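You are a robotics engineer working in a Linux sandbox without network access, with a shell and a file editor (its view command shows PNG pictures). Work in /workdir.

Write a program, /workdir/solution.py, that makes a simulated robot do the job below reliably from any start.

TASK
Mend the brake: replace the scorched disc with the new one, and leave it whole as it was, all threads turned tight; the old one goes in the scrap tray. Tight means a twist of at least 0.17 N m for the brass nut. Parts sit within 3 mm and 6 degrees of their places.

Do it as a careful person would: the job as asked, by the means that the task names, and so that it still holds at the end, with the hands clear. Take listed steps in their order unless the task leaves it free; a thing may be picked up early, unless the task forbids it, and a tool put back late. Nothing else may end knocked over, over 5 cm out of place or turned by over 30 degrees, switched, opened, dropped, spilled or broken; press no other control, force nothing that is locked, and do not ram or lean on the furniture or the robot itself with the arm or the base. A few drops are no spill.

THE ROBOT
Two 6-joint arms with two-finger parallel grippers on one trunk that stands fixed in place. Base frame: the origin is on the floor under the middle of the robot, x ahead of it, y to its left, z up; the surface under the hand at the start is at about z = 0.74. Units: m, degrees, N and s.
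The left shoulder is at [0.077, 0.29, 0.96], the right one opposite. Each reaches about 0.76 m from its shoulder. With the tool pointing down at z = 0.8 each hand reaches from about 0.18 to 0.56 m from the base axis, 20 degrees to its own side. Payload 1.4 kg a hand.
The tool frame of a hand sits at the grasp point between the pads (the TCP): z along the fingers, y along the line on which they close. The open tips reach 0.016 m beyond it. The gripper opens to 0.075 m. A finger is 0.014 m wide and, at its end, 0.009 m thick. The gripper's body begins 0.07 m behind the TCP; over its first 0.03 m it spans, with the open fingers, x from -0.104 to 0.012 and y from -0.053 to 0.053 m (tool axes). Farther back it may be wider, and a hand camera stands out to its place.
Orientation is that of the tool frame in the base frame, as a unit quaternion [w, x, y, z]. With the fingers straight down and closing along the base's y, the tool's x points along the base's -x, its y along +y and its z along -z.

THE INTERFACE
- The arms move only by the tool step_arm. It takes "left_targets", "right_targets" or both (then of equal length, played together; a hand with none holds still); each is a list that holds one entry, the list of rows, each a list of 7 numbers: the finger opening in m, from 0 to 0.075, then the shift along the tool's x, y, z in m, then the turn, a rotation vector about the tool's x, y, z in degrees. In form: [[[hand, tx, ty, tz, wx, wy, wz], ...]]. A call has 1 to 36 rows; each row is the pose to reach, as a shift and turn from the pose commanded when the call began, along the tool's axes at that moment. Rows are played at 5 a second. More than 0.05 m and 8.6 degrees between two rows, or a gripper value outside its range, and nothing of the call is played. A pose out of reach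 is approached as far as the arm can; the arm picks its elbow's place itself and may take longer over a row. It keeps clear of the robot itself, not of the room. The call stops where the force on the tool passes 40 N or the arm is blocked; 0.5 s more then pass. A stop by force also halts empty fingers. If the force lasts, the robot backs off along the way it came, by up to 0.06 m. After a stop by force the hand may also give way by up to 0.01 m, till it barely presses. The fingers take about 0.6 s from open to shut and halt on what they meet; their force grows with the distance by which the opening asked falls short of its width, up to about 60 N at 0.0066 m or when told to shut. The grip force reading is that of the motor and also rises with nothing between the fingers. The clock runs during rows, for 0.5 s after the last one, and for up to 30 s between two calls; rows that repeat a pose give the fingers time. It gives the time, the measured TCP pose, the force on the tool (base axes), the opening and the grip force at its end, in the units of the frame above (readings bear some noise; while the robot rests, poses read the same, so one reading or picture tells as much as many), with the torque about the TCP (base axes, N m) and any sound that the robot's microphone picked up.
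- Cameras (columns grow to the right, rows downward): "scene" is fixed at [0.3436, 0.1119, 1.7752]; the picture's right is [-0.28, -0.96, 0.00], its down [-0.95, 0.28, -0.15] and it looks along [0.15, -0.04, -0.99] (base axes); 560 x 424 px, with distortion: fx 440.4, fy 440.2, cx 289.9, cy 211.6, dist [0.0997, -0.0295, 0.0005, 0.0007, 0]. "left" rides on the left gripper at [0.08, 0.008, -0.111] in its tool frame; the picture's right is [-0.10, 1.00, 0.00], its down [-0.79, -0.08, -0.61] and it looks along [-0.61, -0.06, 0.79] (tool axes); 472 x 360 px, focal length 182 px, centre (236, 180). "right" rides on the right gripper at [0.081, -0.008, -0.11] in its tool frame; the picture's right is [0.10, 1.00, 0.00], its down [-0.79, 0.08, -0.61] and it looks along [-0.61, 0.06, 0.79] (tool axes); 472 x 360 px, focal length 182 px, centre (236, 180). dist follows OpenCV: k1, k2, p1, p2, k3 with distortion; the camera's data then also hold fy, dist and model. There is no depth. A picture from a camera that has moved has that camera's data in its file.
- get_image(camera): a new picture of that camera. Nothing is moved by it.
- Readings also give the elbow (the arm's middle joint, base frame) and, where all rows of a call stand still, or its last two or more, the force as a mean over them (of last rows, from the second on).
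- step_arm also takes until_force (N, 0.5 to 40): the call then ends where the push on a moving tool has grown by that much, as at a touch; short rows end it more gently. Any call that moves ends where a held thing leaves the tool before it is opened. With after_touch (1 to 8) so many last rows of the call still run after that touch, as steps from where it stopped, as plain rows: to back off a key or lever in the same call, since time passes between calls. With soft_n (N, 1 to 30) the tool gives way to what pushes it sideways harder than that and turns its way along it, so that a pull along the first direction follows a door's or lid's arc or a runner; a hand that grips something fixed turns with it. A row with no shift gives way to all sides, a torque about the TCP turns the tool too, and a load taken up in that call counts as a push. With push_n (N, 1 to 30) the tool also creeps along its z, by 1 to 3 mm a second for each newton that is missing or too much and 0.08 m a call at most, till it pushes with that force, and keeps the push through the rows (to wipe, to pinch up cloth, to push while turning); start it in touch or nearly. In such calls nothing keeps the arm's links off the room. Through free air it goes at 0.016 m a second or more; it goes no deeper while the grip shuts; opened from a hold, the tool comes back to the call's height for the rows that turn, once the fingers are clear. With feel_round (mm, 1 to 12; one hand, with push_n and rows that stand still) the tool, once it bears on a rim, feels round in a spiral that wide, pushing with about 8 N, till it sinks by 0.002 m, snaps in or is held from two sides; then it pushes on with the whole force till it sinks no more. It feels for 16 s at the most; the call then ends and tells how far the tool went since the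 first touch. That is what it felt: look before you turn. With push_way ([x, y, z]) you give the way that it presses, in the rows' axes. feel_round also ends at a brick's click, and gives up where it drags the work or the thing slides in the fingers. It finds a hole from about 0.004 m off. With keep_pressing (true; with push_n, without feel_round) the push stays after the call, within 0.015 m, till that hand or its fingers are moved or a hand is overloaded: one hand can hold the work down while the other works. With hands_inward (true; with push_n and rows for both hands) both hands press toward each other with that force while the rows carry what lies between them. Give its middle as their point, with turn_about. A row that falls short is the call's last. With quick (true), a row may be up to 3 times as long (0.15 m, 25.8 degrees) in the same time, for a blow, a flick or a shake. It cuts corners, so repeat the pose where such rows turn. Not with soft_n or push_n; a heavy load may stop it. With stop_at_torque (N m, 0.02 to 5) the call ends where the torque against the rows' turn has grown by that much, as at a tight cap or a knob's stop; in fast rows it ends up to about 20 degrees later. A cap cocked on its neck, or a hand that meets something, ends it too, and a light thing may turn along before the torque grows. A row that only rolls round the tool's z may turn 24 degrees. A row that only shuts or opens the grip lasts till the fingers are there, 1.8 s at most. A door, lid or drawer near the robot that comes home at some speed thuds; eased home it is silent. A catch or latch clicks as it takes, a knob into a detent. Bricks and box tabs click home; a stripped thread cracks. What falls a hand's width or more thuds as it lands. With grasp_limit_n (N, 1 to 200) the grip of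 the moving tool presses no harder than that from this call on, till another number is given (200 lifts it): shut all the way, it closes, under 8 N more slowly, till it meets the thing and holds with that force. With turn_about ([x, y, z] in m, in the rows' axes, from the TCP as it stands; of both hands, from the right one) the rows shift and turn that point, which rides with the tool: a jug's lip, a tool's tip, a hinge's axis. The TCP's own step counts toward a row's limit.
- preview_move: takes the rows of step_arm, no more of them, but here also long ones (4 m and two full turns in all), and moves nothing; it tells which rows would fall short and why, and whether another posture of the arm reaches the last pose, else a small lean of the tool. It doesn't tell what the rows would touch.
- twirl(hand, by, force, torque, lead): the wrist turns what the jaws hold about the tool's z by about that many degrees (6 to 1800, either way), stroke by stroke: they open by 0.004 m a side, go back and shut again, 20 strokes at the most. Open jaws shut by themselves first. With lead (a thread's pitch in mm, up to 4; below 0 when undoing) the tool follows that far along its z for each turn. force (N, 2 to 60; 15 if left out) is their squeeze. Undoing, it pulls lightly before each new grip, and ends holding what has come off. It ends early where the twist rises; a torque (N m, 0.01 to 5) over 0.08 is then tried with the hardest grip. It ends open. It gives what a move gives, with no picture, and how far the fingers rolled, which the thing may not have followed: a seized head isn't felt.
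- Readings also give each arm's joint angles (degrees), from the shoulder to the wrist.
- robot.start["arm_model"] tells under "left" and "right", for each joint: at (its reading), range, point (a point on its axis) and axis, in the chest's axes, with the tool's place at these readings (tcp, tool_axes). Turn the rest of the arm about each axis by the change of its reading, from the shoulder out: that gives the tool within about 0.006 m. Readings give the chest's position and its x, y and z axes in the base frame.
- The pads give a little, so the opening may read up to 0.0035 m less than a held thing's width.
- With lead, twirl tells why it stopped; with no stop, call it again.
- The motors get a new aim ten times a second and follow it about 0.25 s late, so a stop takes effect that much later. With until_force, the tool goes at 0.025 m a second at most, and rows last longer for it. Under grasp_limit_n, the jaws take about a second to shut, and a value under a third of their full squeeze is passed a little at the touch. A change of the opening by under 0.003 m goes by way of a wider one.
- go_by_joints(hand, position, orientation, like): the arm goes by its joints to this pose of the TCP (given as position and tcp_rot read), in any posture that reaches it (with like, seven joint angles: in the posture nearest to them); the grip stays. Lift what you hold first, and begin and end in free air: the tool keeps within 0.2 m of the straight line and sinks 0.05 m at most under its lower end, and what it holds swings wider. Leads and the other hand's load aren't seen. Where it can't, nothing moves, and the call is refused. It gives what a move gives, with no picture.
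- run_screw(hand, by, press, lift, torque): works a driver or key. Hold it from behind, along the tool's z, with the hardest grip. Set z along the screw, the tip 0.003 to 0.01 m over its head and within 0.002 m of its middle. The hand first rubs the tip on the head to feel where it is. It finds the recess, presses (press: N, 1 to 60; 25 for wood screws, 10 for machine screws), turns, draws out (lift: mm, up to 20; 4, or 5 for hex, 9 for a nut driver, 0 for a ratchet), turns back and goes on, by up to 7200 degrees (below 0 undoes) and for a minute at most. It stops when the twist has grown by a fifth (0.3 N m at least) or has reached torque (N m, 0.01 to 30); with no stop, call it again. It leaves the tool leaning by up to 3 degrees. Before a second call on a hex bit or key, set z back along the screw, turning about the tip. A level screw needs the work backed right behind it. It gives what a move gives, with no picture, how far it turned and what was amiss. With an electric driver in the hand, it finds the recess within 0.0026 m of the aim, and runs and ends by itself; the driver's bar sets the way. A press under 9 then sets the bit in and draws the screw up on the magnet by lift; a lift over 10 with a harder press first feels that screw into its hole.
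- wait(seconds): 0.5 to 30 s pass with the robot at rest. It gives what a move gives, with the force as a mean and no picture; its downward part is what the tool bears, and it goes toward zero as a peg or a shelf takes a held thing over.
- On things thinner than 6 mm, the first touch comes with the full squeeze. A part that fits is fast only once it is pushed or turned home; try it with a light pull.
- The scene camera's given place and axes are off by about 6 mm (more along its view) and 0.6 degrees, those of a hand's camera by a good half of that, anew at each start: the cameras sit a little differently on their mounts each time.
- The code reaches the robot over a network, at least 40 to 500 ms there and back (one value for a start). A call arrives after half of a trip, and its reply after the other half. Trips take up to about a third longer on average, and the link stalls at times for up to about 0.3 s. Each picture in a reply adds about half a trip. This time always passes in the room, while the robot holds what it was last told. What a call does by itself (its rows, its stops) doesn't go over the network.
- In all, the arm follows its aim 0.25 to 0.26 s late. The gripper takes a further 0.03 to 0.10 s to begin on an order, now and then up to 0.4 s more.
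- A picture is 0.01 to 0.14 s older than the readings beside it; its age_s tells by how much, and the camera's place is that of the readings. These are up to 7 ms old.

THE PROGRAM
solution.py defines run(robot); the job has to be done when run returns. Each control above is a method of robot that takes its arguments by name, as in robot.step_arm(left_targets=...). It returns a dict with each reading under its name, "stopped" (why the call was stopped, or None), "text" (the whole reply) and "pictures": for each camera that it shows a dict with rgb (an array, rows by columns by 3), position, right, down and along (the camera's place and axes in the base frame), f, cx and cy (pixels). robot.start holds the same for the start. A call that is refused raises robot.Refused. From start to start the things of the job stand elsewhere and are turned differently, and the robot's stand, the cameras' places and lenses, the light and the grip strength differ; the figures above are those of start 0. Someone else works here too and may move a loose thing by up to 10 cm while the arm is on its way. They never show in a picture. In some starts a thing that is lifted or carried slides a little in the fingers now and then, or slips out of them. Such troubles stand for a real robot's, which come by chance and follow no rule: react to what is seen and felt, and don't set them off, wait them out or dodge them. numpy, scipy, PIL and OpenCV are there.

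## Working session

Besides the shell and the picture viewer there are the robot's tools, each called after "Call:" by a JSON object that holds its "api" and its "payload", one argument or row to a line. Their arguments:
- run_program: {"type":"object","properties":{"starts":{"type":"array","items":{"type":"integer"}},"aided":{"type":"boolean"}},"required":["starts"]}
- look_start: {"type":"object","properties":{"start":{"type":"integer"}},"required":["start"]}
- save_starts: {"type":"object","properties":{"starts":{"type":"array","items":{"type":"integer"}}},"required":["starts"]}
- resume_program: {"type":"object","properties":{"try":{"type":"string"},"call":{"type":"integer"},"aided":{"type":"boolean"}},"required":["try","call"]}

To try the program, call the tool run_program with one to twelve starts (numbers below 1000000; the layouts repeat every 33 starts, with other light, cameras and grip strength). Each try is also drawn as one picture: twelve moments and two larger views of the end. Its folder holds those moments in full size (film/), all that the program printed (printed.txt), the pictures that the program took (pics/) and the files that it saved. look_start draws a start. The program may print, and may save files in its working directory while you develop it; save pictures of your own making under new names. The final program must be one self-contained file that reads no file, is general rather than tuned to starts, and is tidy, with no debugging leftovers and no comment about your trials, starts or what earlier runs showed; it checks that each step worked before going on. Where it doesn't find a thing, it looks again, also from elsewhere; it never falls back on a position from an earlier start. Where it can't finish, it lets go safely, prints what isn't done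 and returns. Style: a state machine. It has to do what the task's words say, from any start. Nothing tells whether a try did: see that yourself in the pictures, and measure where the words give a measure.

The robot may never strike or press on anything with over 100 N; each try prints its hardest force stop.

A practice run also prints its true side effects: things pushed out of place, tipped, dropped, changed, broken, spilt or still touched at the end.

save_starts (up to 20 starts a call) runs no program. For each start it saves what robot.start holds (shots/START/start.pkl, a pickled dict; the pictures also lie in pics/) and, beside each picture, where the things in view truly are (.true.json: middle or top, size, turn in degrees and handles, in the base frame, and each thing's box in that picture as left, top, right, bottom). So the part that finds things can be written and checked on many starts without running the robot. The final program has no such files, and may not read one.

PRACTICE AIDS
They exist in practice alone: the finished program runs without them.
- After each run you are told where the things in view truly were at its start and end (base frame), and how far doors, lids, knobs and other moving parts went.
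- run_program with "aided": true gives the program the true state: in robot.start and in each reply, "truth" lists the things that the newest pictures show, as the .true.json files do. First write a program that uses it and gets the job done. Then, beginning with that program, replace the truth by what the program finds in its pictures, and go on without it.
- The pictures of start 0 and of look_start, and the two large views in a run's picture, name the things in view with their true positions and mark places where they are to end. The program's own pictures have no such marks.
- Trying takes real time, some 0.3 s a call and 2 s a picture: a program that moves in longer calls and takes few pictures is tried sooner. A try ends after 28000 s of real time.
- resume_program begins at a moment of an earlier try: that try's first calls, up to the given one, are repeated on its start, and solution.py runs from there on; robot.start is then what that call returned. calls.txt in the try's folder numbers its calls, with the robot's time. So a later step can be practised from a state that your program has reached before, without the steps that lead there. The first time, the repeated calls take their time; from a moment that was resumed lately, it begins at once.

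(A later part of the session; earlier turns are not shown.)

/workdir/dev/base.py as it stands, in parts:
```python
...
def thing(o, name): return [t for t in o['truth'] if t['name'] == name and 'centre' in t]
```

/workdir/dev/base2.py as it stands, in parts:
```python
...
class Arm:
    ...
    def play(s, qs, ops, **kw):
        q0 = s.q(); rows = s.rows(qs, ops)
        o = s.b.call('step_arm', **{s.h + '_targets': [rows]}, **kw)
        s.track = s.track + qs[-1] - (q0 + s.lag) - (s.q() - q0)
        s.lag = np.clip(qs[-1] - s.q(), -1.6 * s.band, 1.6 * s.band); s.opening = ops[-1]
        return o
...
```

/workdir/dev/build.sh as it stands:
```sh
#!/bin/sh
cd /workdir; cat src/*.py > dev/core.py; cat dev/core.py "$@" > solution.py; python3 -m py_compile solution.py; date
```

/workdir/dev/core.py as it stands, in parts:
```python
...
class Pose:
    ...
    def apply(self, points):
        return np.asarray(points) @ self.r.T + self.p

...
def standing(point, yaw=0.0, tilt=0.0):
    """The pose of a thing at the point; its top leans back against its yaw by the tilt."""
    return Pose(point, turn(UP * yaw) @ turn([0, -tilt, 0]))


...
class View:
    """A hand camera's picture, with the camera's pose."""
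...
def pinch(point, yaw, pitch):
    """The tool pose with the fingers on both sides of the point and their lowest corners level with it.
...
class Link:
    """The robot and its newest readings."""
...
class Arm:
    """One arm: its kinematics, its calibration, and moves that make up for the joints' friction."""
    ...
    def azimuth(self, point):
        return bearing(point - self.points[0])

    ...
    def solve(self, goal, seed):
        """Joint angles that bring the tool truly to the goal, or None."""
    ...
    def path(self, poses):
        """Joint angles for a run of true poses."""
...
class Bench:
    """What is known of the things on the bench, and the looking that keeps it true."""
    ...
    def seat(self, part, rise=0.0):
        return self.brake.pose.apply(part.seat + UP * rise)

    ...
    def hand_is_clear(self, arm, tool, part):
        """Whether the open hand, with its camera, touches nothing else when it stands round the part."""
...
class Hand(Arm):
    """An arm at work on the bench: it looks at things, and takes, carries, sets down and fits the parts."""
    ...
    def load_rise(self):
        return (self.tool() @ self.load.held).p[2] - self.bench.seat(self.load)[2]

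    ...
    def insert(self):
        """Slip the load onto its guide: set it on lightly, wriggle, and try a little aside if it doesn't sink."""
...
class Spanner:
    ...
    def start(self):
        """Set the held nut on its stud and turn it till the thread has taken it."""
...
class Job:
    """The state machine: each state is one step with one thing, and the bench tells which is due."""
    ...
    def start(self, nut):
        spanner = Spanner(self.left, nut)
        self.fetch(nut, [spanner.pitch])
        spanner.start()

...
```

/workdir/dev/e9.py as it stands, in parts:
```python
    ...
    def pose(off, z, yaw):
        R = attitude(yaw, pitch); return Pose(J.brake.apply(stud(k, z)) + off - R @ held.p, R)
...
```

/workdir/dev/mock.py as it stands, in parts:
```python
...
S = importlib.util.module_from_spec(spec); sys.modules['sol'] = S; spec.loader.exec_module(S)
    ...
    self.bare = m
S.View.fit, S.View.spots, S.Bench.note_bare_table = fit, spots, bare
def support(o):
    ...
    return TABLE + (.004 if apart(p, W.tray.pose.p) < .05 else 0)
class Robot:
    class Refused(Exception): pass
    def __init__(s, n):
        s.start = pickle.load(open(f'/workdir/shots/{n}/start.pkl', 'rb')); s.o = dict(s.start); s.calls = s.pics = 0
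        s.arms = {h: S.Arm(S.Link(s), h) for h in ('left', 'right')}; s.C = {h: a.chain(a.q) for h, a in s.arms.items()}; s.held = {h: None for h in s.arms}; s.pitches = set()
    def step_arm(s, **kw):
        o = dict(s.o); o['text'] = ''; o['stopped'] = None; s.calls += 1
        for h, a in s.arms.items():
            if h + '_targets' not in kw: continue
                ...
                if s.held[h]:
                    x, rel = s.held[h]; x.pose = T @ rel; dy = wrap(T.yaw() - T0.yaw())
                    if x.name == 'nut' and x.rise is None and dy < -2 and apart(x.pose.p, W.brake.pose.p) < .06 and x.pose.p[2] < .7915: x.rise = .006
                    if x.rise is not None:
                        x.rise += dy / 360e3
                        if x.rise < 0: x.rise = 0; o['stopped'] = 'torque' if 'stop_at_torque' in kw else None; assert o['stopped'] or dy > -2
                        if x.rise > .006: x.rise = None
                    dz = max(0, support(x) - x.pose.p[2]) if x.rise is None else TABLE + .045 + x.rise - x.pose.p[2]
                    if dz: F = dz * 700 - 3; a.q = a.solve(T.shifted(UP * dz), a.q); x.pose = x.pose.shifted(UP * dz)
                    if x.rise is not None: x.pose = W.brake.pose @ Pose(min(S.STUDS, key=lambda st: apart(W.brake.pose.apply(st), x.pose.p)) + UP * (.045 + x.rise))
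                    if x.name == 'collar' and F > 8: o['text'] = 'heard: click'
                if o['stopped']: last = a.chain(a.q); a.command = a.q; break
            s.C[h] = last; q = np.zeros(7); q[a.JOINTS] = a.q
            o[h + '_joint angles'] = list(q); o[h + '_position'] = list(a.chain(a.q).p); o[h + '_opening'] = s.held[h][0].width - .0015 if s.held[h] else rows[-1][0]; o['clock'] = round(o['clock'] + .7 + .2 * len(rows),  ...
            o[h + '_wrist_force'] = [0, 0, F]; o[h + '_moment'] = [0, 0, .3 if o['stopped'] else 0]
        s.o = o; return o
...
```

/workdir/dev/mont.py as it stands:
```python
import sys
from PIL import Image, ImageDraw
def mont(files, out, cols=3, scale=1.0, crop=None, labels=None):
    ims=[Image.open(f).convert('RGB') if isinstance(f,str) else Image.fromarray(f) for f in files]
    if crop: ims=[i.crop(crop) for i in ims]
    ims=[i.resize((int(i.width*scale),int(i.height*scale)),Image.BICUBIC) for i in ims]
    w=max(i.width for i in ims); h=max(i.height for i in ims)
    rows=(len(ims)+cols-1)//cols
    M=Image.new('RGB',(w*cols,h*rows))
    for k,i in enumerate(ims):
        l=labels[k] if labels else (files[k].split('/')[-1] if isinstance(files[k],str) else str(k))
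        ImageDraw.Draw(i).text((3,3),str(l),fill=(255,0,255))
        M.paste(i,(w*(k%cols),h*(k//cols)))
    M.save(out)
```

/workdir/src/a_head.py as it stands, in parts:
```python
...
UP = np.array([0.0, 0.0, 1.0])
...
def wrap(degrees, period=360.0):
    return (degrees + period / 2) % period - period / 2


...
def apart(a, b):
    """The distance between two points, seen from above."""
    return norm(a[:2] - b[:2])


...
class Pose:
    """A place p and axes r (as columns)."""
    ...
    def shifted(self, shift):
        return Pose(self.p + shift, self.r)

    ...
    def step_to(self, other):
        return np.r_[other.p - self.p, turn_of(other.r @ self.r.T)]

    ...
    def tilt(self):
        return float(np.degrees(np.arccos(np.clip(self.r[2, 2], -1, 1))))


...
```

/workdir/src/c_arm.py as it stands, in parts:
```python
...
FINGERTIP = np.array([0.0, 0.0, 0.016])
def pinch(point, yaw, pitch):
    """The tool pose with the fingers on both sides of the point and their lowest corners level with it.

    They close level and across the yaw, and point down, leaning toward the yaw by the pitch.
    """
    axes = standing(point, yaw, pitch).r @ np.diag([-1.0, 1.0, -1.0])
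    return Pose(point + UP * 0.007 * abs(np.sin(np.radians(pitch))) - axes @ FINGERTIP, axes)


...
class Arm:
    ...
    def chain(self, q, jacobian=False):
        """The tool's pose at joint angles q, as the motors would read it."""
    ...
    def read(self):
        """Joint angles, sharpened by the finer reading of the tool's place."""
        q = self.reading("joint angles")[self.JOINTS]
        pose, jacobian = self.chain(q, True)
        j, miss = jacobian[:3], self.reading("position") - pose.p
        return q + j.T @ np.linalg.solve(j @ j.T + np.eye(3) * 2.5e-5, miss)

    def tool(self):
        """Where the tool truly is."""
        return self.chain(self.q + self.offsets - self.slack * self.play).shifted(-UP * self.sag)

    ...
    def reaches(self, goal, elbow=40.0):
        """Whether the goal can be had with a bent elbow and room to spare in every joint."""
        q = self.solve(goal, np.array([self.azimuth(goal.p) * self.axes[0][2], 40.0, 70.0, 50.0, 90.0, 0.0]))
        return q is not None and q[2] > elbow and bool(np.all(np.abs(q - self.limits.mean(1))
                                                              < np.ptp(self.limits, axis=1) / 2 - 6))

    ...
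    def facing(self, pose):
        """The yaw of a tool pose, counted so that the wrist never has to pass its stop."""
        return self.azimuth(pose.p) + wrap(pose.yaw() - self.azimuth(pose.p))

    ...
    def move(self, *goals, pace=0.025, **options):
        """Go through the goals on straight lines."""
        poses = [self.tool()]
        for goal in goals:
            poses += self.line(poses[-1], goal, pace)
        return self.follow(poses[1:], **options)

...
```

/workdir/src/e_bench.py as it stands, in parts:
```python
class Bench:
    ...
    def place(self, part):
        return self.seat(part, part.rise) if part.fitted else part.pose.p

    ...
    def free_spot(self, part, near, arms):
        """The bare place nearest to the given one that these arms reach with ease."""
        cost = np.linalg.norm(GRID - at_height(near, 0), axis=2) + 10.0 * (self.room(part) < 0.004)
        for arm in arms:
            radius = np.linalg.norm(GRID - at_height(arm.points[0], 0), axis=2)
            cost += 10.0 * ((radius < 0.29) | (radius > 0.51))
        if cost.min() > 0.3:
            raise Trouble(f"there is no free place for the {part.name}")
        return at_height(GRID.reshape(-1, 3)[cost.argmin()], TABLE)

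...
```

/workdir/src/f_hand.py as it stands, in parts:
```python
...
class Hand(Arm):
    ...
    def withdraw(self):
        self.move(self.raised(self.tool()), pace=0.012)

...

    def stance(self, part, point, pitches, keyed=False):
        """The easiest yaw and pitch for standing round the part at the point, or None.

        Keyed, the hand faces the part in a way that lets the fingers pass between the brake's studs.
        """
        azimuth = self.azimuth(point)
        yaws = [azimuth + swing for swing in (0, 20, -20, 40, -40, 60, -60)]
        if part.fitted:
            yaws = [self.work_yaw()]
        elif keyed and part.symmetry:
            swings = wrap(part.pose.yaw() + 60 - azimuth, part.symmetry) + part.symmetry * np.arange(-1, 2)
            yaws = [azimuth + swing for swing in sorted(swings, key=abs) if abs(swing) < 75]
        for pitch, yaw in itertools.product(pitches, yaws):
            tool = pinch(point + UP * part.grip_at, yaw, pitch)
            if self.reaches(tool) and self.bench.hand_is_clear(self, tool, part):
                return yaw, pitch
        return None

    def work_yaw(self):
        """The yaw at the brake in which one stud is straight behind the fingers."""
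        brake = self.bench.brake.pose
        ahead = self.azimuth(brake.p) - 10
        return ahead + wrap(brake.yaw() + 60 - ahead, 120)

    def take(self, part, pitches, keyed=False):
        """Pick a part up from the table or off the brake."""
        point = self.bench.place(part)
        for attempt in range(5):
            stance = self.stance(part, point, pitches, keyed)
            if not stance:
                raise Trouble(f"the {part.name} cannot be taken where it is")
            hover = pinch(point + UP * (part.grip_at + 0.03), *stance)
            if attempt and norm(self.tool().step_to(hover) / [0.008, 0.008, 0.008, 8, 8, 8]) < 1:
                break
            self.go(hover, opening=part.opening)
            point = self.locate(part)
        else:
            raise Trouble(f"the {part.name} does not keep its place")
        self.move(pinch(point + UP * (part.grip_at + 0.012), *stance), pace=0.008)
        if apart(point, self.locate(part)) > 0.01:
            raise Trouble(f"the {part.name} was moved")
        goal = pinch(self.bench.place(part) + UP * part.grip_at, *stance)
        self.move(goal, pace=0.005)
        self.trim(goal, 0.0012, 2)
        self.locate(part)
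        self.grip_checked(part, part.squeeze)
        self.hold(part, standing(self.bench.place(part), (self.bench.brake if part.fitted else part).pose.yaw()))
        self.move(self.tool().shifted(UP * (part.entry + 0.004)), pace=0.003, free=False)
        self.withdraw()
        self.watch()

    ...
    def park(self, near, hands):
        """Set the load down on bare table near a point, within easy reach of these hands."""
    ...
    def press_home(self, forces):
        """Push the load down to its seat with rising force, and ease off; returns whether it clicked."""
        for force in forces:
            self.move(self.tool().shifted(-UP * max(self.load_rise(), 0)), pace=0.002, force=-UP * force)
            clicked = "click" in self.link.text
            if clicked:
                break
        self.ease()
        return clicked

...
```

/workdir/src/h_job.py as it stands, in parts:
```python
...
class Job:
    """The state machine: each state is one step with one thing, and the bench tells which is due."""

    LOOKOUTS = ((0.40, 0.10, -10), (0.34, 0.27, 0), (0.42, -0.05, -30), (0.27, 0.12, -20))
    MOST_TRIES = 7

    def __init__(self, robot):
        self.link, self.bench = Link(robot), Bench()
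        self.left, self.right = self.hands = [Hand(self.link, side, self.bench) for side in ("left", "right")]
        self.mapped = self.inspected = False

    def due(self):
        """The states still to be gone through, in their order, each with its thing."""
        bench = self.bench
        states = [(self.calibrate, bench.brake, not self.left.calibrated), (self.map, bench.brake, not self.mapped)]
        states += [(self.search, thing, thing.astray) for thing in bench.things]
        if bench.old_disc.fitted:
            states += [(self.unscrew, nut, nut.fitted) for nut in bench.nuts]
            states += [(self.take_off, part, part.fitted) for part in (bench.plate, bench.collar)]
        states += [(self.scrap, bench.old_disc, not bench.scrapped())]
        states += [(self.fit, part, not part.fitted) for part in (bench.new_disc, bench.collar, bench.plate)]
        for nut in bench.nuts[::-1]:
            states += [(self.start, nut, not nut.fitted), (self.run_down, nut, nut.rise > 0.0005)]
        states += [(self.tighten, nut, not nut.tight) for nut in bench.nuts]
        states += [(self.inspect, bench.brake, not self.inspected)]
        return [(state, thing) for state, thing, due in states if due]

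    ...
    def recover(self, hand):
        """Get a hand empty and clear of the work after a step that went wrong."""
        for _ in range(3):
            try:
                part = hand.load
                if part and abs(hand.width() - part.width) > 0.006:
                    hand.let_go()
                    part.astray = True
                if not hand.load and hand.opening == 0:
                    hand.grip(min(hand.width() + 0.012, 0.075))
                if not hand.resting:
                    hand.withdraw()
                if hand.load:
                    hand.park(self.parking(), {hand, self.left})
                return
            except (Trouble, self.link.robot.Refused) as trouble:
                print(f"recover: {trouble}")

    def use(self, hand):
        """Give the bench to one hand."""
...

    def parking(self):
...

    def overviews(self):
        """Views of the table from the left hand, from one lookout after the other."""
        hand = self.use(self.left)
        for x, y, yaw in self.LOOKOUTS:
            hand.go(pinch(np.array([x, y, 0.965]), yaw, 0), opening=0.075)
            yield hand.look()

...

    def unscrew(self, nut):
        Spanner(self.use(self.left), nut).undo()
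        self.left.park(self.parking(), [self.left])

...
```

```bash
cd /workdir && export OMP_NUM_THREADS=1; cat > /tmp/r.py <<'E'
import sys, pickle; sys.path.insert(0,'/workdir/dev')
from core import *
class R: start=pickle.load(open('/workdir/shots/14/start.pkl','rb'))
A=Arm(Link(R),'left'); print(A.limits.T, A.axes[0]); B=Arm(Link(R),'right'); print(B.limits.T,B.axes[0])
for x,y,yaw in ((0.40, 0.10, -10), (0.34, 0.27, 0), (0.42, -0.05, -30), (0.27, 0.12, -20)):
  for z in (.965,.93):
    print(x,y,z,[ (p, None if (q:=A.solve(pinch(np.array([x,y,z]),yaw,p),A.q)) is None else np.round(q).tolist()) for p in (0,8,16)])
E
python3 /tmp/r.py
```

```text
[[-148.  -88.    2.  -88.    2. -118.]
 [ 173.  118.  175.   88.  178.  118.]] [ 0.  0. -1.]
[[-148.  -88.    2.  -88.    2. -118.]
 [ 173.  118.  175.   88.  178.  118.]] [0. 0. 1.]
0.4 0.1 0.965 [(0, None), (8, [30.0, 30.0, 65.0, 77.0, 93.0, 19.0]), (16, [31.0, 21.0, 78.0, 66.0, 96.0, 20.0])]
0.4 0.1 0.93 [(0, [28.0, 39.0, 61.0, 81.0, 90.0, 18.0]), (8, [30.0, 29.0, 74.0, 69.0, 93.0, 19.0]), (16, [31.0, 21.0, 86.0, 58.0, 96.0, 20.0])]
0.34 0.27 0.965 [(0, [5.0, 12.0, 92.0, 77.0, 90.0, 5.0]), (8, [6.0, 4.0, 99.0, 69.0, 91.0, 6.0]), (16, [6.0, -4.0, 107.0, 61.0, 92.0, 6.0])]
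0.34 0.27 0.93 [(0, [5.0, 12.0, 99.0, 69.0, 90.0, 5.0]), (8, [6.0, 4.0, 107.0, 61.0, 91.0, 6.0]), (16, [6.0, -4.0, 115.0, 53.0, 92.0, 6.0])]
0.42 -0.05 0.965 [(0, None), (8, None), (16, None)]
0.42 -0.05 0.93 [(0, None), (8, None), (16, [44.0, 54.0, 32.0, 78.0, 94.0, 14.0])]
0.27 0.12 0.965 [(0, [38.0, 10.0, 93.0, 77.0, 90.0, 18.0]), (8, [39.0, 3.0, 101.0, 69.0, 93.0, 19.0]), (16, [41.0, -5.0, 108.0, 62.0, 96.0, 20.0])]
0.27 0.12 0.93 [(0, [38.0, 10.0, 101.0, 69.0, 90.0, 18.0]), (8, [39.0, 3.0, 108.0, 61.0, 93.0, 19.0]), (16, [41.0, -4.0, 115.0, 54.0, 96.0, 20.0])]
```

```bash
cd /workdir && python3 - <<'E'
p='/workdir/src/h_job.py'; s=open(p).read()
s=s.replace("LOOKOUTS = ((0.40, 0.10, -10), (0.34, 0.27, 0), (0.42, -0.05, -30), (0.27, 0.12, -20))","LOOKOUTS = ((0.37, 0.13, -5, 8), (0.34, 0.28, 5, 2), (0.27, 0.12, -20, -2), (0.33, 0.03, -35, 10))")
s=s.replace("for x, y, yaw in self.LOOKOUTS:","for x, y, yaw, pitch in self.LOOKOUTS:").replace("0.965]), yaw, 0), opening","0.96]), yaw, pitch), opening")
open(p,'w').write(s)
E
dev/build.sh; export OMP_NUM_THREADS=1; python3 dev/mock.py 14 2>&1 | tail -30
```

```text
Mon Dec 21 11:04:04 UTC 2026
start 14 fit: the collar is not on its seat
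The brake is mended.
   clock 1080.8 calls 378 pics 151 cpu 37 [('l', 'collar', 24), ('l', 'new', 24), ('l', 'nut', 12), ('l', 'old', 24), ('l', 'plate', 24)]
```

```bash
cd /workdir && cat > dev/log.py <<'E'


import pickle, time, sys
np.set_printoptions(precision=4, suppress=True, linewidth=200)
LOG = []
_out = open('dev.txt', 'w')
BASE = [0]
def say(*a):
    print(BASE[0] + len(LOG) - 1, *a, file=_out, flush=True)
_call = Link.call
def short(t):
    return {'brass nut': 'N', 'brake body': 'B', 'end plate': 'P', 'new disc': 'D', 'scorched disc': 'O', 'scrap tray': 'T', 'retaining collar': 'C'}.get(t['name'], t['name']) + ' %d %d %d y%d' % (*np.round(np.array(t['centre']) * 1000), t.get('yaw') or 0) + (' t%d' % t['tilt'] if t.get('tilt') else '')
TRUTH = {}
def _logged(self, name, **kw):
    if not LOG: LOG.append(('start', {}, self.robot.start))
    t = time.time(); o = _call(self, name, **kw); LOG.append((name, kw, o)); o['real'] = time.time() - t
    extra = [l for l in o['text'].split('\n') if l and not l.startswith(('left_', 'right_', 'chest', 'clock', 'left joints', 'right joints', 'taken'))]
    if extra: say('   >>', name, ' | '.join(extra)[:600])
    if name == 'get_image' and 'truth' in o:
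        TRUTH['now'] = o
        s = [short(t) for t in o['truth'] if 'centre' in t and t['name'] in ('brass nut', 'brake body', 'end plate', 'new disc', 'scorched disc', 'scrap tray', 'retaining collar')]
        new = [x for x in s if x not in TRUTH.get('old', ())]
        if new: say('   truth', ' | '.join(new))
        TRUTH['old'] = (list(TRUTH.get('old', ())) + new)[-14:]
    return o
Link.call = _logged
def save(): pickle.dump(LOG, open('log.pkl', 'wb'))
def mm(step): return np.round(step * [1000, 1000, 1000, 1, 1, 1], 1)
def brief(pose): return 'None' if pose is None else '%.1f %.1f %.1f y%.1f t%.1f' % (*pose.p * 1000, pose.yaw(), pose.tilt())
def caller(k=2):
    names = []; f = sys._getframe(k)
    while f and len(names) < 2:
        if f.f_code.co_name not in ('move', 'follow', 'swing', 'go', 'wrapped', 'watch'): names.append(f.f_code.co_name)
        f = f.f_back
    return '<'.join(names)
def show(tag, A, goal=None):
    o = A.link.readings; h = A.side; T = A.tool()
    say(tag, 't', o['clock'], h[0], np.round(T.p * 1000, 1), 'y%.0f' % A.facing(T), '' if goal is None else mm(goal.step_to(T)), 'F', o[h + '_wrist_force'], 'Mz', o[h + '_moment'][2], 'op', o[h + '_opening'], o.get(h + '_finger_force'), ('rise %.1f' % (A.load_rise() * 1000)) if A.load and apart(T.p, A.bench.seat(A.load)) < .02 else '')
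def after(cls, name):
    def deco(hook):
        f = getattr(cls, name)
        def wrapped(self, *a, **k):
            r = f(self, *a, **k); hook(self, r, *a, **k); return r
        wrapped.__name__ = name; setattr(cls, name, wrapped)
    return deco
@after(Arm, 'follow')
def _(A, r, poses, **k): show(caller(3), A, poses[-1])
@after(Arm, 'grip')
def _(A, r, *a): show('grip<' + caller(3), A)
FITS = []
@after(View, 'best_fit')
def _(V, r, *a): FITS.append(r[0])
@after(Bench, 'see')
def _(B, r, view, thing, *a): say(' see', thing.name, 'ok' if r else 'FAILED', 'q', np.round(FITS, 2), brief(thing.pose)); FITS.clear()
@after(Bench, 'discover')
def _(B, r, view, thing): say(' discover', thing.name, r, 'q', np.round(FITS, 2), brief(thing.pose)); FITS.clear()
@after(Bench, 'sits')
def _(B, r, view, part, *a): say(' sits', part.name, 'q %.2f rise %.1f tilt %.1f' % (r[0], r[1] * 1000, r[2]), 'count %.1f' % (part.rise * 1000)); FITS.clear()
@after(Hand, 'measure_load')
def _(A, r, view):
    p = A.load; P = A.tool() @ p.held
    say(' load', p.name, 'q', np.round(FITS, 2), brief(P), 'held-gripped', mm((A.tool() @ p.gripped).step_to(P))); FITS.clear()
@after(Arm, 'calibrate')
def _(A, r, s, *a): say(' cal', len(s), 'q', np.round(FITS, 2), 'miss %.2f' % r[1], brief(r[0]), 'off', np.round(A.offsets, 1), 'sag %.1f play %.2f' % (A.sag * 1000, A.play[0])); FITS.clear()
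_attempt = Job.attempt
def attempt(self, state, thing):
    say('=====', state.__name__, thing.name, 'real %.0f' % (time.time() - T0)); checkpoint(self); _attempt(self, state, thing)
Job.attempt = attempt
T0 = time.time()
_print = print
def print(*a, **k):
    _print(*a, **k)
    if not k: say('!!!!!', *a)
class _Out(pickle.Pickler):
    def persistent_id(self, o):
        if isinstance(o, Link): return 'Link()'
        if isinstance(o, type) and globals().get(o.__name__) is o and o.__module__ == Link.__module__: return o.__name__
        if isinstance(o, Shape) and any(o is globals()[n] for n in ('BODY', 'PLATE', 'NUT', 'COLLAR', 'DISC', 'TRAY')): return next(n for n in ('BODY', 'PLATE', 'NUT', 'COLLAR', 'DISC', 'TRAY') if o is globals()[n])
def checkpoint(job):
    n = BASE[0] + len(LOG) - 1
    if LOG:
        with open('ck_%d.pkl' % n, 'wb') as f: _Out(f).dump((job, {k: v for k, v in job.link.readings.items() if k != 'pictures'}, None))
def restore(robot, run, n):
    link = Link(robot)
    class In(pickle.Unpickler):
        def persistent_load(self, pid): return link if pid == 'Link()' else globals()[pid]
    job, link.readings, _ = In(open('/workdir/runs/%s/ck_%d.pkl' % (run, n), 'rb')).load()
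    BASE[0] = n; LOG.append(('start', {}, robot.start))
    return job
def main(robot): Job(robot).run()
def run(robot):
    try: main(robot)
    finally: save()
E
python3 - <<'E'
p='/workdir/dev/mock.py'; s=open(p).read()
s=s.replace("S.View.fit, S.View.spots","S.save = S.checkpoint = lambda *a: None\nS.View.fit, S.View.spots")
open(p,'w').write(s)
E
dev/build.sh dev/log.py; export OMP_NUM_THREADS=1; python3 dev/mock.py 14 2>&1 | tail -30; grep -n -B30 -A3 '!!!!! fit' /tmp/mock/dev.txt | cut -c1-200
```

```text
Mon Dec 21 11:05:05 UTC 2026
start 14 fit: the collar is not on its seat
The brake is mended.
   clock 1080.8 calls 378 pics 151 cpu 36 [('l', 'collar', 24), ('l', 'new', 24), ('l', 'nut', 12), ('l', 'old', 24), ('l', 'plate', 24)]
300-255  see brake ok q [0.6] 404.9 159.2 740.1 y0.0 t0.0
301-255  sits new disc q 0.60 rise -0.2 tilt 0.0 count 0.0
302-255 ===== fit collar real 16
303-256 take<fetch t 535.8 l [388.2 378.8 790.1] y13 [-0. -0. -0.  0. -0.  0.] F [0, 0, 0] Mz 0 op 0.046 0.0 
304-257  see collar ok q [0.6] 394.3 380.3 740.3 y73.8 t0.0
305-258 take<fetch t 537.7 l [388.  378.7 772.2] y13 [ 0.  -0.1  0.   0.   0.  -0. ] F [0, 0, 0] Mz 0 op 0.046 0.0 
306-259  see collar ok q [0.6] 394.5 380.2 740.0 y73.8 t0.0
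307-260 take<fetch t 539.6 l [388.1 378.8 760. ] y13 [-0.   0.1  0.   0.   0.  -0. ] F [0, 0, 0] Mz 0 op 0.046 0.0 
308-261  see collar ok q [0.6] 394.5 380.3 740.2 y73.8 t0.0
309-262 grip<grip_checked<take t 540.5 l [388.1 378.8 760. ] y13  F [0, 0, np.float64(-2.999999889214841)] Mz 0 op 0.024499999999999997 0.0 
310-263 take<fetch t 542.8 l [388.1 378.8 774. ] y13 [-0. -0.  0.  0. -0. -0.] F [0, 0, 0] Mz 0 op 0.024499999999999997 0.0 
311-264 withdraw<take t 545.3 l [388.1 378.8 844.8] y13 [-0. -0. -0.  0. -0. -0.] F [0, 0, 0] Mz 0 op 0.024499999999999997 0.0 
312-265  load collar q [0.6] 393.6 380.2 825.2 y73.8 t0.0 held-gripped [-0.9 -0.1  0.2 -0.   0.  -0. ]
313-266 approach_seat<insert t 549.8 l [402.  164.1 828.7] y-60 [-0.  0. -0. -0. -0. -0.] F [0, 0, 0] Mz 0 op 0.024499999999999997 0.0 rise 30.0
314-267  load collar q [0.6] 404.3 157.8 809.0 y0.3 t0.0 held-gripped [-1.  -0.6  0.1  0.   0.  -0. ]
315-267  see brake ok q [0.6] 405.0 160.3 739.8 y0.0 t0.0
316-268 trim<approach_seat t 551.1 l [402.8 166.5 828.7] y-60 [ 0.1 -0.   0.2 -0.  -0.   0. ] F [0, 0, 0] Mz 0 op 0.024499999999999997 0.0 rise 30.2
317-269 aim_at_seat<insert t 553.0 l [402.7 166.5 811.5] y-60 [-0. -0.  0. -0.  0.  0.] F [0, 0, 0] Mz 0 op 0.024499999999999997 0.0 rise 13.0
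318-270  load collar q [0.6] 405.9 162.3 791.4 y0.3 t0.0 held-gripped [-0.   1.5 -0.3  0.  -0.  -0. ]
319-270  see brake ok q [0.6] 404.9 160.4 740.1 y0.0 t0.0
320-271 trim<aim_at_seat t 554.3 l [401.6 164.5 812.1] y-60 [-0.1  0.  -0.   0.   0.   0. ] F [0, 0, 0] Mz 0 op 0.024499999999999997 0.0 rise 13.0
321-272 insert<fit t 556.4 l [401.7 164.5 805.1] y-60 [-0.  0.  0. -0.  0.  0.] F [0, 0, 0] Mz 0 op 0.024499999999999997 0.0 rise 6.0
322-273 press_home<fit t 558.5 l [385.2 171.9 799. ] y-60 [-16.5   7.4  -0.1   1.8   3.6   0.2] F [0, 0, np.float64(6.690637192339867)] Mz 0 op 0.024499999999999997 0.0 
323-274    >> step_arm heard: click
324-274 press_home<fit t 560.0 l [362.4 182.5 799.2] y-59 [-22.8  10.6   0.2   2.6   4.9   0.2] F [0, 0, np.float64(10.720136573585329)] Mz 0 op 0.024499999999999997 0.0 
325-275 ease<press_home t 561.3 l [362.4 182.5 799.2] y-59 [ 0.  0. -0.  0. -0.  0.] F [0, 0, np.float64(-2.999580431558044)] Mz 0 op 0.024499999999999997 0.0 
326-276 grip<let_go<fit t 562.2 l [362.4 182.5 799.2] y-59  F [0, 0, 0] Mz 0 op 0.038 0.0 
327-277 fit<attempt t 564.3 l [362.4 182.5 829.2] y-59 [ 0. -0.  0. -0. -0.  0.] F [0, 0, 0] Mz 0 op 0.038 0.0 
328-278  see brake ok q [0.6] 405.0 160.3 740.1 y0.0 t0.0
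329-278  sits collar q 0.20 rise 0.0 tilt 0.0 count 0.0
330:278 !!!!! fit: the collar is not on its seat
331-279 withdraw<recover t 566.0 l [362.4 182.5 845.3] y-59 [ 0. -0.  0. -0. -0.  0.] F [0, 0, 0] Mz 0 op 0.038 0.0 
332-279 ===== fit end plate real 16
333-280 take<fetch t 570.3 l [486.  277.7 795.4] y-3 [-0.  0. -0.  0. -0.  0.] F [0, 0, 0] Mz 0 op 0.06 0.0 
```

```bash
cd /workdir && python3 - <<'E'
p='/workdir/src/f_hand.py'; s=open(p).read()
s=s.replace('''        for force in forces:
            self.move(self.tool().shifted(-UP * max(self.load_rise(), 0)), pace=0.002, force=-UP * force)
''','''        goal = self.tool().shifted(-UP * self.load_rise())
        for force in forces:
            self.move(goal, pace=0.002, force=-UP * force)
''')
open(p,'w').write(s)
p='/workdir/dev/mock.py'; s=open(p).read()
s=s.replace("a.q = a.solve(T.shifted(UP * dz), a.q); x.pose = x.pose.shifted(UP * dz)","a.q = push(a, T.p[2] + dz); x.pose = a.chain(a.q) @ rel")
s=s.replace("class Robot:","""def push(a, z):
    q = a.q.copy()
    for _ in range(4):
        T, J = a.chain(q, True); d = J[2] / a.STIFFNESS; q = q + d * (z - T.p[2]) / (J[2] @ d)
    return q
class Robot:""")
open(p,'w').write(s)
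E
dev/build.sh; export OMP_NUM_THREADS=1; (python3 dev/mock.py $(seq 0 2 32) > /tmp/m0.txt 2>&1 &  python3 dev/mock.py $(seq 1 2 32) > /tmp/m1.txt 2>&1; wait); cat /tmp/m0.txt /tmp/m1.txt | cut -c1-260
```

```text
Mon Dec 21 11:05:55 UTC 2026
Still running in the background as job /tmp/bash_jobs.1000/7ab5f146f8fb (pid 3543).
```

```bash
cat /tmp/m0.txt /tmp/m1.txt | sed "s/'//g; s/(l, /(/g" | cut -c1-230
```

```text
start 0 scrap: there is no free place for the scorched disc
scrap: there is no free place for the scorched disc
scrap: there is no free place for the scorched disc
scrap: there is no free place for the scorched disc
scrap: there is no free place for the scorched disc
scrap: there is no free place for the scorched disc
scrap: there is no free place for the scorched disc
Not done: scrap: scorched disc; fit: new disc; fit: collar; fit: end plate; start: nut; run down: nut; start: nut; run down: nut; start: nut; run down: nut; tighten: nut; tighten: nut; tighten: nut; inspect: brake
   clock 735.3 calls 257 pics 116 cpu 23 [(collar, 24), (nut, 12), (nut, 16), (old, 24), (plate, 24)]
start 2 The brake is mended.
   clock 1401.6 calls 438 pics 173 cpu 42 [(collar, 24), (new, 24), (new, 28), (nut, 12), (nut, 24), (old, 36), (plate, 24)]
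start 4 The brake is mended.
   clock 1380.5 calls 427 pics 167 cpu 40 [(collar, 24), (new, 24), (nut, 12), (nut, 24), (old, 36), (plate, 24)]
start 6 fit: there is no free place for the new disc
recover: there is no free place for the new disc
recover: there is no free place for the new disc
recover: there is no free place for the new disc
fit: the new disc has left the fingers
search: the new disc is not in sight
search: the new disc is not in sight
search: the new disc is not in sight
search: the new disc is not in sight
search: the new disc is not in sight
search: the new disc is not in sight
search: the new disc is not in sight
Not done: search: new disc; fit: new disc; fit: collar; fit: end plate; start: nut; run down: nut; start: nut; run down: nut; start: nut; run down: nut; tighten: nut; tighten: nut; tighten: nut; inspect: brake
   clock 760.8 calls 234 pics 120 cpu 24 [(collar, 24), (nut, 12), (nut, 16), (old, 24), (plate, 24), (r, new, 28)]
start 8 The brake is mended.
   clock 1444.6 calls 448 pics 180 cpu 47 [(collar, 24), (new, 28), (nut, 12), (nut, 24), (old, 24), (plate, 24), (r, old, 24)]
start 10 The brake is mended.
   clock 1075.3 calls 375 pics 151 cpu 38 [(collar, 24), (new, 24), (nut, 12), (old, 24), (plate, 24)]
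start 12 The brake is mended.
   clock 1074.8 calls 374 pics 151 cpu 39 [(collar, 24), (new, 24), (nut, 12), (old, 32), (plate, 24)]
start 14 fit: the new disc does not keep its place
The brake is mended.
   clock 1108.0 calls 384 pics 157 cpu 39 [(collar, 24), (new, 24), (nut, 12), (old, 24), (plate, 24)]
start 16 The brake is mended.
   clock 1482.7 calls 473 pics 192 cpu 38 [(collar, 24), (new, 24), (new, 36), (nut, 12), (nut, 24), (nut, 28), (old, 24), (plate, 24), (r, old, 24)]
start 18 The brake is mended.
   clock 1389.0 calls 434 pics 170 cpu 38 [(collar, 24), (new, 28), (nut, 12), (nut, 24), (nut, 28), (old, 32), (plate, 24)]
start 20 The brake is mended.
   clock 1306.7 calls 433 pics 174 cpu 52 [(collar, 24), (new, 24), (nut, 12), (nut, 16), (old, 24), (plate, 24), (r, old, 24)]
start 22 The brake is mended.
   clock 1077.4 calls 376 pics 151 cpu 54 [(collar, 24), (new, 24), (nut, 12), (old, 24), (plate, 24)]
start 24 fit: the new disc is out of reach
fit: the new disc is out of reach
fit: the new disc is out of reach
fit: the new disc is out of reach
fit: the new disc is out of reach
fit: the new disc is out of reach
fit: the new disc is out of reach
Not done: fit: new disc; fit: collar; fit: end plate; start: nut; run down: nut; start: nut; run down: nut; start: nut; run down: nut; tighten: nut; tighten: nut; tighten: nut; inspect: brake
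   clock 666.1 calls 205 pics 93 cpu 43 [(collar, 24), (nut, 12), (nut, 16), (old, 24), (plate, 24), (r, old, 32)]
start 26 The brake is mended.
   clock 1076.9 calls 377 pics 151 cpu 34 [(collar, 24), (new, 28), (nut, 12), (old, 24), (plate, 24)]
start 28 The brake is mended.
   clock 1306.3 calls 431 pics 174 cpu 45 [(collar, 24), (new, 24), (nut, 12), (nut, 16), (old, 24), (plate, 24), (r, old, 24)]
start 30 The brake is mended.
   clock 1307.0 calls 432 pics 174 cpu 41 [(collar, 24), (new, 24), (nut, 12), (nut, 16), (old, 24), (plate, 24), (r, old, 24)]
start 32 The brake is mended.
   clock 1264.4 calls 422 pics 166 cpu 44 [(collar, 24), (new, 24), (new, 36), (nut, 12), (nut, 16), (old, 36), (plate, 24)]
start 1 The brake is mended.
   clock 1441.5 calls 449 pics 180 cpu 44 [(collar, 24), (new, 24), (nut, 12), (nut, 24), (old, 24), (plate, 24), (r, old, 24)]
start 3 The brake is mended.
   clock 1377.4 calls 426 pics 167 cpu 42 [(collar, 24), (new, 24), (nut, 12), (nut, 24), (old, 24), (plate, 24)]
start 5 The brake is mended.
   clock 1079.7 calls 377 pics 151 cpu 40 [(collar, 24), (new, 24), (nut, 12), (old, 24), (plate, 24)]
start 7 scrap: there is no free place for the scorched disc
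scrap: there is no free place for the scorched disc
scrap: there is no free place for the scorched disc
scrap: there is no free place for the scorched disc
scrap: there is no free place for the scorched disc
scrap: there is no free place for the scorched disc
scrap: there is no free place for the scorched disc
Not done: scrap: scorched disc; fit: new disc; fit: collar; fit: end plate; start: nut; run down: nut; start: nut; run down: nut; start: nut; run down: nut; tighten: nut; tighten: nut; tighten: nut; inspect: brake
   clock 734.3 calls 257 pics 116 cpu 24 [(collar, 24), (nut, 12), (nut, 16), (old, 24), (plate, 24)]
start 9 The brake is mended.
   clock 1077.7 calls 373 pics 151 cpu 41 [(collar, 24), (new, 24), (nut, 12), (old, 24), (plate, 24)]
start 11 The brake is mended.
   clock 1240.0 calls 410 pics 161 cpu 41 [(collar, 24), (new, 24), (nut, 12), (nut, 16), (old, 36), (plate, 24)]
start 13 The brake is mended.
   clock 1378.2 calls 432 pics 170 cpu 39 [(collar, 24), (new, 24), (nut, 12), (nut, 24), (nut, 28), (old, 24), (plate, 24)]
start 15 The brake is mended.
   clock 1074.6 calls 374 pics 151 cpu 37 [(collar, 24), (new, 24), (nut, 12), (old, 24), (plate, 24)]
start 17 The brake is mended.
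   clock 1286.5 calls 423 pics 172 cpu 43 [(collar, 24), (new, 36), (nut, 12), (nut, 16), (old, 24), (plate, 24), (r, old, 28)]
start 19 The brake is mended.
   clock 1185.7 calls 375 pics 151 cpu 44 [(collar, 24), (new, 24), (nut, 12), (old, 32), (plate, 24)]
start 21 The brake is mended.
   clock 1078.3 calls 377 pics 151 cpu 45 [(collar, 24), (new, 24), (nut, 12), (old, 28), (plate, 24)]
start 23 scrap: there is no free place for the scorched disc
recover: there is no free place for the scorched disc
recover: there is no free place for the scorched disc
recover: there is no free place for the scorched disc
Traceback (most recent call last):
  File "/workdir/dev/mock.py", line 86, in <module>
    world(n); t = time.time(); R = Robot(n); print(start, n, end= ); S.run(R)
                                                                         ~~~~~^^^
  File "/workdir/solution.py", line 1378, in run
    Job(robot).run()
    ~~~~~~~~~~~~~~^^
  File "/workdir/solution.py", line 1239, in run
    self.attempt(state, thing)
    ~~~~~~~~~~~~^^^^^^^^^^^^^^
  File "/workdir/solution.py", line 1246, in attempt
    state(thing)
    ~~~~~^^^^^^^
  File "/workdir/solution.py", line 1332, in scrap
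    if hand.stance(disc, self.bench.place(disc), pitches):
                         ~~~~~~~~~~~~~~~~^^^^^^
  File "/workdir/solution.py", line 689, in place
    return self.seat(part, part.rise) if part.fitted else part.pose.p
                                                          ^^^^^^^^^^^
AttributeError: NoneType object has no attribute p
```

```bash
cd /workdir && export OMP_NUM_THREADS=1; cat > /tmp/r.py <<'E'
import sys, pickle; sys.path.insert(0,'/workdir/dev')
from core import *
class R: start=pickle.load(open('/workdir/shots/24/start.pkl','rb'))
b=Bench(); A=Hand(Link(R),'left',b); B=Hand(Link(R),'right',b)
b.brake.pose=standing([.505,.11,.74]); b.tray.pose=standing([.62,-.067,.74],-103); b.brake.astray=b.tray.astray=False
for p in b.parts: p.fitted=False; p.astray=True
d=b.new_disc; d.astray=False; P=np.array([.693,.056,.74]); d.pose=standing(P)
for H in (A,B):
 az=H.azimuth(P); print(H.side, az)
 for pitch in (36,40,44,48,52,56):
  row=[]
  for sw in (-30,-20,-10,0,10,15,20,25,30,40):
    T=pinch(P+UP*.0017,az+sw,pitch); q=H.solve(T,np.array([az*H.axes[0][2],40,70,50,90,0.]))
    row.append('%s%s'%('--' if q is None else '%2d'%q[2], ' ' if b.hand_is_clear(H,T,d) else 'x'))
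  print(pitch,row,'cam z %.3f'%T.apply(H.mount.p)[2])
E
python3 /tmp/r.py; ls runs/004_start4/pics | head -5
```

```text
left -21.062909454749366
36 ['-- ', '-- ', '--x', '--x', '--x', '--x', '--x', '-- ', '-- ', '-- '] cam z 0.799
40 ['-- ', '-- ', '--x', '--x', '--x', '--x', '--x', '--x', '-- ', '-- '] cam z 0.790
44 ['-- ', '-- ', '24x', '28x', '23x', '--x', '--x', '--x', '-- ', '-- '] cam z 0.780
48 ['-- ', '35 ', '42x', '44x', '42x', '39x', '35x', '27x', '-- ', '-- '] cam z 0.770
52 ['35x', '47x', '52x', '54x', '52x', '50x', '47x', '42x', '35x', '--x'] cam z 0.760
56 ['45x', '55x', '60x', '61x', '60x', '58x', '55x', '51x', '45x', '20x'] cam z 0.750
right 29.360348223758002
36 ['-- ', '-- ', '-- ', '-- ', '-- ', '-- ', '-- ', '-- ', '-- ', '-- '] cam z 0.801
40 ['--x', '-- ', '-- ', '-- ', '-- ', '-- ', '-- ', '-- ', '-- ', '-- '] cam z 0.792
44 ['--x', '-- ', '-- ', '--x', '--x', '--x', '--x', '--x', '--x', '--x'] cam z 0.783
48 ['--x', '-- ', '-- ', '--x', '--x', '--x', '--x', '--x', '--x', '--x'] cam z 0.773
52 ['--x', '--x', '--x', '--x', '--x', '--x', '--x', '--x', '--x', '--x'] cam z 0.763
56 ['--x', '--x', '--x', '--x', '--x', '--x', '--x', '--x', '--x', '--x'] cam z 0.753
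000_left.json
000_left.png
000_right.json
000_right.png
000_scene.json
```

```bash
cd /workdir && python3 -c "
import sys; sys.path.insert(0,'dev')
from mont import mont
import glob
f=sorted(glob.glob('runs/011_start14/film/*'))
print(f)
mont([f[1],f[3],f[5],f[7]],'pics/m.png',cols=2)"
```

```text
['runs/011_start14/film/00_0s.png', 'runs/011_start14/film/01_27s.png', 'runs/011_start14/film/02_61s.png', 'runs/011_start14/film/03_84s.png', 'runs/011_start14/film/04_107s.png', 'runs/011_start14/film/05_156s.png', 'runs/011_start14/film/06_201s.png', 'runs/011_start14/film/07_284s.png', 'runs/011_start14/film/08_359s.png', 'runs/011_start14/film/09_448s.png', 'runs/011_start14/film/10_615s.png', 'runs/011_start14/film/11_654s.png']
```

View /workdir/pics/m.png

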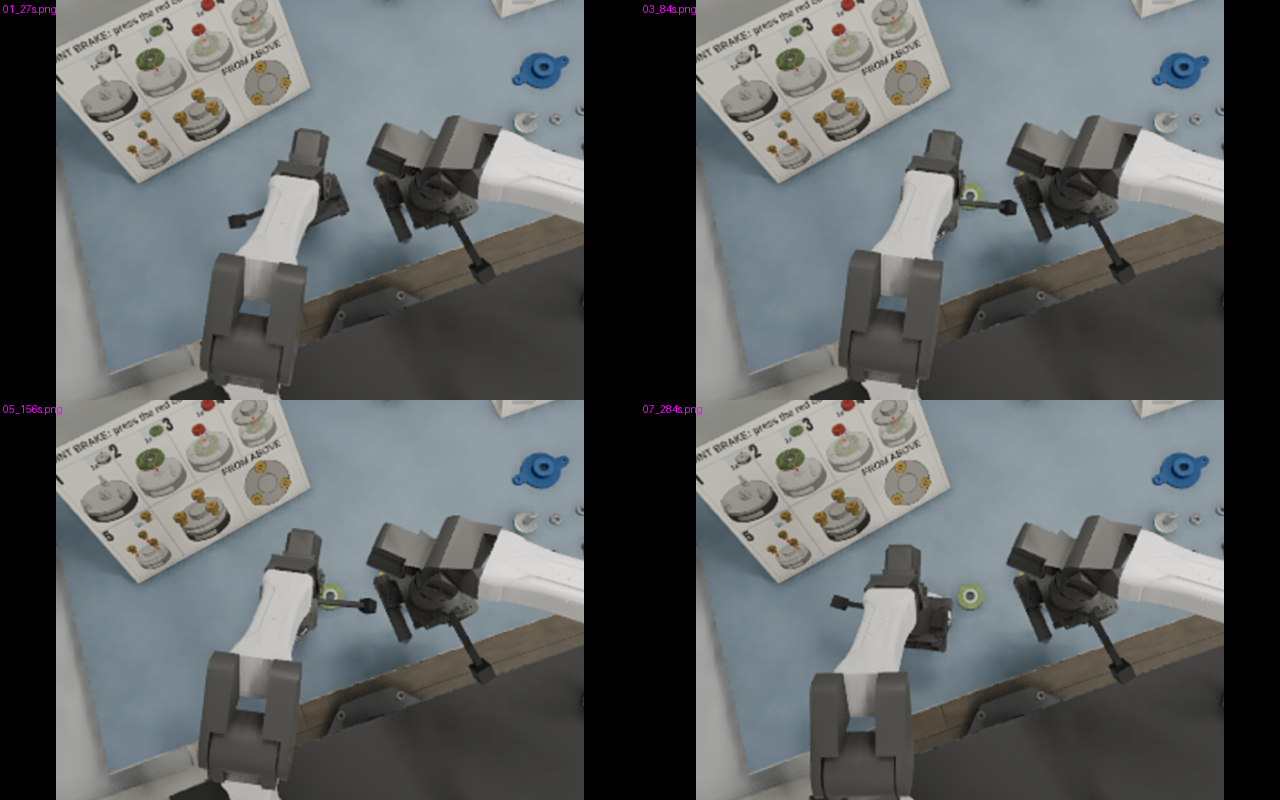

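```bash
cd /workdir && python3 - <<'E'
def sub(p, *pairs):
    s=open(p).read()
    for a,b in pairs:
        assert a in s, a
        s=s.replace(a,b)
    open(p,'w').write(s)
sub('src/c_arm.py', ('''    axes = standing(point, yaw, pitch).r @ np.diag([-1.0, 1.0, -1.0])
    return Pose(point + UP * 0.007 * abs(np.sin(np.radians(pitch))) - axes @ FINGERTIP, axes)
''','''    axes, slope = standing(point, yaw, pitch).r @ np.diag([-1.0, 1.0, -1.0]), abs(np.sin(np.radians(pitch)))
    along = min(0.007, 0.0029 / max(slope, 1e-6))
    return Pose(point + UP * along * slope - axes @ (FINGERTIP + [np.sign(pitch) * (0.007 - along), 0, 0]), axes)
'''))
sub('src/e_bench.py', ("cost += 10.0 * ((radius < 0.29) | (radius > 0.51))", "cost += 10.0 * ((radius < 0.29) | (radius > 0.555)) + np.maximum(radius - 0.5, 0)"))
sub('src/f_hand.py', ('''    def stance(self, part, point, pitches, keyed=False):''','''    def stance(self, part, point, pitches, keyed=False, near=None):'''),
('''        yaws = [azimuth + swing for swing in (0, 20, -20, 40, -40, 60, -60)]
        if part.fitted:
            yaws = [self.work_yaw()]
        elif keyed and part.symmetry:
            swings = wrap(part.pose.yaw() + 60 - azimuth, part.symmetry) + part.symmetry * np.arange(-1, 2)
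            yaws = [azimuth + swing for swing in sorted(swings, key=abs) if abs(swing) < 75]
        for pitch, yaw in itertools.product(pitches, yaws):
            tool = pinch(point + UP * part.grip_at, yaw, pitch)
            if self.reaches(tool) and self.bench.hand_is_clear(self, tool, part):
''','''        yaws = azimuth + np.arange(-70, 71, 10)
        if part.fitted:
            yaws = [self.work_yaw()]
        elif keyed and part.symmetry:
            yaws = azimuth + wrap(part.pose.yaw() + 60 - azimuth, part.symmetry) + part.symmetry * np.arange(-1, 2)
            yaws = yaws[np.abs(yaws - azimuth) < 75]
        yaws = sorted(yaws, key=lambda yaw: abs(yaw - (azimuth if near is None else near)))
        for pitch, yaw in itertools.product(pitches, yaws):
            tool = pinch(point + UP * part.grip_at, yaw, pitch)
            if self.bench.hand_is_clear(self, tool, part) and self.reaches(tool, 40 if pitch < 46 else 28):
'''),
('''        point = self.bench.place(part)
        for attempt in range(5):
            stance = self.stance(part, point, pitches, keyed)
''','''        point, stance = self.bench.place(part), None
        for attempt in range(5):
            stance = (stance and self.stance(part, point, stance[1:], keyed, stance[0])
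                      or self.stance(part, point, pitches, keyed))
'''))
sub('src/h_job.py', ('''        states += [(self.search, thing''','''        states += [(self.put_away, hand.load, True) for hand in self.hands if hand.load]
        states += [(self.search, thing'''),
('''                if not hand.resting:
                    hand.withdraw()
                if hand.load:
                    hand.park(self.parking(), {hand, self.left})
                return
''','''                return hand.resting or hand.withdraw()
'''),
('''        """Get a hand empty and clear of the work after a step that went wrong."""''','''        """Get a hand clear of the work after a step that went wrong."""'''),
('''    def unscrew(self, nut):''','''    def put_away(self, part):
        hand = self.left if self.left.load is part else self.right
        hand.park(self.parking() if hand is self.left else hand.tool().p, [hand])

    def unscrew(self, nut):'''))
E
dev/build.sh; export OMP_NUM_THREADS=1; (python3 dev/mock.py 0 6 14 > /tmp/m0.txt 2>&1 &  python3 dev/mock.py 7 23 24 > /tmp/m1.txt 2>&1; wait); cat /tmp/m0.txt /tmp/m1.txt | sed "s/'//g; s/(l, /(/g" | cut -c1-260
cat > dev/x_survey.py <<'E'
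def main(robot):
    J = Job(robot)
    for _ in range(4):
        state, thing = J.due()[0]
        if state.__name__ not in ('calibrate', 'map', 'search'): break
        J.attempt(state, thing)
    J.attempt(lambda t: J.use(J.right), J.bench.tray); checkpoint(J)
E
dev/build.sh dev/log.py dev/x_survey.py
```

```text
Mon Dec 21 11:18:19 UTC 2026
start 0 The brake is mended.
   clock 1301.1 calls 429 pics 173 cpu 56 [(collar, 24), (new, 24), (nut, 12), (nut, 16), (old, 24), (plate, 24), (r, old, 24)]
start 6 fit: there is no free place for the new disc
fit: there is no free place for the new disc
fit: there is no free place for the new disc
fit: there is no free place for the new disc
fit: there is no free place for the new disc
fit: there is no free place for the new disc
fit: there is no free place for the new disc
Not done: fit: new disc; fit: collar; fit: end plate; start: nut; run down: nut; start: nut; run down: nut; start: nut; run down: nut; tighten: nut; tighten: nut; tighten: nut; inspect: brake
   clock 796.2 calls 278 pics 129 cpu 46 [(collar, 24), (nut, 12), (nut, 16), (old, 24), (plate, 24), (r, new, 24), (r, new, 28)]
start 14 The brake is mended.
   clock 1080.1 calls 377 pics 151 cpu 50 [(collar, 24), (new, 24), (nut, 12), (old, 24), (plate, 24)]
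start 7 The brake is mended.
   clock 1308.8 calls 432 pics 174 cpu 48 [(collar, 24), (new, 24), (nut, 12), (nut, 16), (old, 24), (plate, 24), (r, old, 24)]
start 23 scrap: there is no free place for the scorched disc
scrap: there is no free place for the scorched disc
scrap: there is no free place for the scorched disc
scrap: there is no free place for the scorched disc
scrap: there is no free place for the scorched disc
scrap: there is no free place for the scorched disc
scrap: there is no free place for the scorched disc
Not done: scrap: scorched disc; fit: new disc; fit: collar; fit: end plate; start: nut; run down: nut; start: nut; run down: nut; start: nut; run down: nut; tighten: nut; tighten: nut; tighten: nut; inspect: brake
   clock 827.9 calls 281 pics 125 cpu 39 [(collar, 24), (nut, 12), (nut, 20), (nut, 32), (old, 24), (plate, 24)]
start 24 Traceback (most recent call last):
  File "/workdir/dev/mock.py", line 86, in <module>
    world(n); t = time.time(); R = Robot(n); print(start, n, end= ); S.run(R)
                                                                         ~~~~~^^^
  File "/workdir/solution.py", line 1382, in run
    Job(robot).run()
    ~~~~~~~~~~~~~~^^
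  File "/workdir/solution.py", line 1243, in run
    self.attempt(state, thing)
    ~~~~~~~~~~~~^^^^^^^^^^^^^^
  File "/workdir/solution.py", line 1250, in attempt
    state(thing)
    ~~~~~^^^^^^^
  File "/workdir/solution.py", line 1349, in fit
    self.fetch(part, WORK_PITCHES)
    ~~~~~~~~~~^^^^^^^^^^^^^^^^^^^^
  File "/workdir/solution.py", line 1344, in fetch
    self.pass_on(part, self.left)
    ~~~~~~~~~~~~^^^^^^^^^^^^^^^^^
  File "/workdir/solution.py", line 1328, in pass_on
    return hand.park(near, {hand, to})
           ~~~~~~~~~^^^^^^^^^^^^^^^^^^
  File "/workdir/solution.py", line 983, in park
    self.carry_over(spot, 0.04)
    ~~~~~~~~~~~~~~~^^^^^^^^^^^^
  File "/workdir/solution.py", line 977, in carry_over
    self.go(part.tool_for(point + UP * height, stance[0]))
    ~~~~~~~^^^^^^^^^^^^^^^^^^^^^^^^^^^^^^^^^^^^^^^^^^^^^^^
  File "/workdir/solution.py", line 816, in go
    self.move(*[self.raised(here)] * 2, *[self.raised(goal)] * 2, goal, **options)
    ~~~~~~~~~^^^^^^^^^^^^^^^^^^^^^^^^^^^^^^^^^^^^^^^^^^^^^^^^^^^^^^^^^^^^^^^^^^^^^
  File "/workdir/solution.py", line 535, in move
    return self.follow(poses[1:], **options)
           ~~~~~~~~~~~^^^^^^^^^^^^^^^^^^^^^^
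  File "/workdir/solution.py", line 525, in follow
    stopped = self.send(first + commands + commands[-1:] * settle, opening if first else self.opening, **options)
  File "/workdir/solution.py", line 483, in send
    stopped = self.link.call("step_arm", **{self.side + "_targets": [rows]}, **options)["stopped"]
              ~~~~~~~~~~~~~~^^^^^^^^^^^^^^^^^^^^^^^^^^^^^^^^^^^^^^^^^^^^^^^^^^^^^^^^^^^
  File "/workdir/solution.py", line 345, in call
    reply = getattr(self.robot, name)(**arguments)
  File "/workdir/dev/mock.py", line 66, in step_arm
    qc = a.solve(P, a.command); assert qc is not None, P.p
                                       ^^^^^^^^^^^^^^
AssertionError: [0.6850406  0.06677648 0.83426591]
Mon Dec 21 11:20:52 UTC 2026
```

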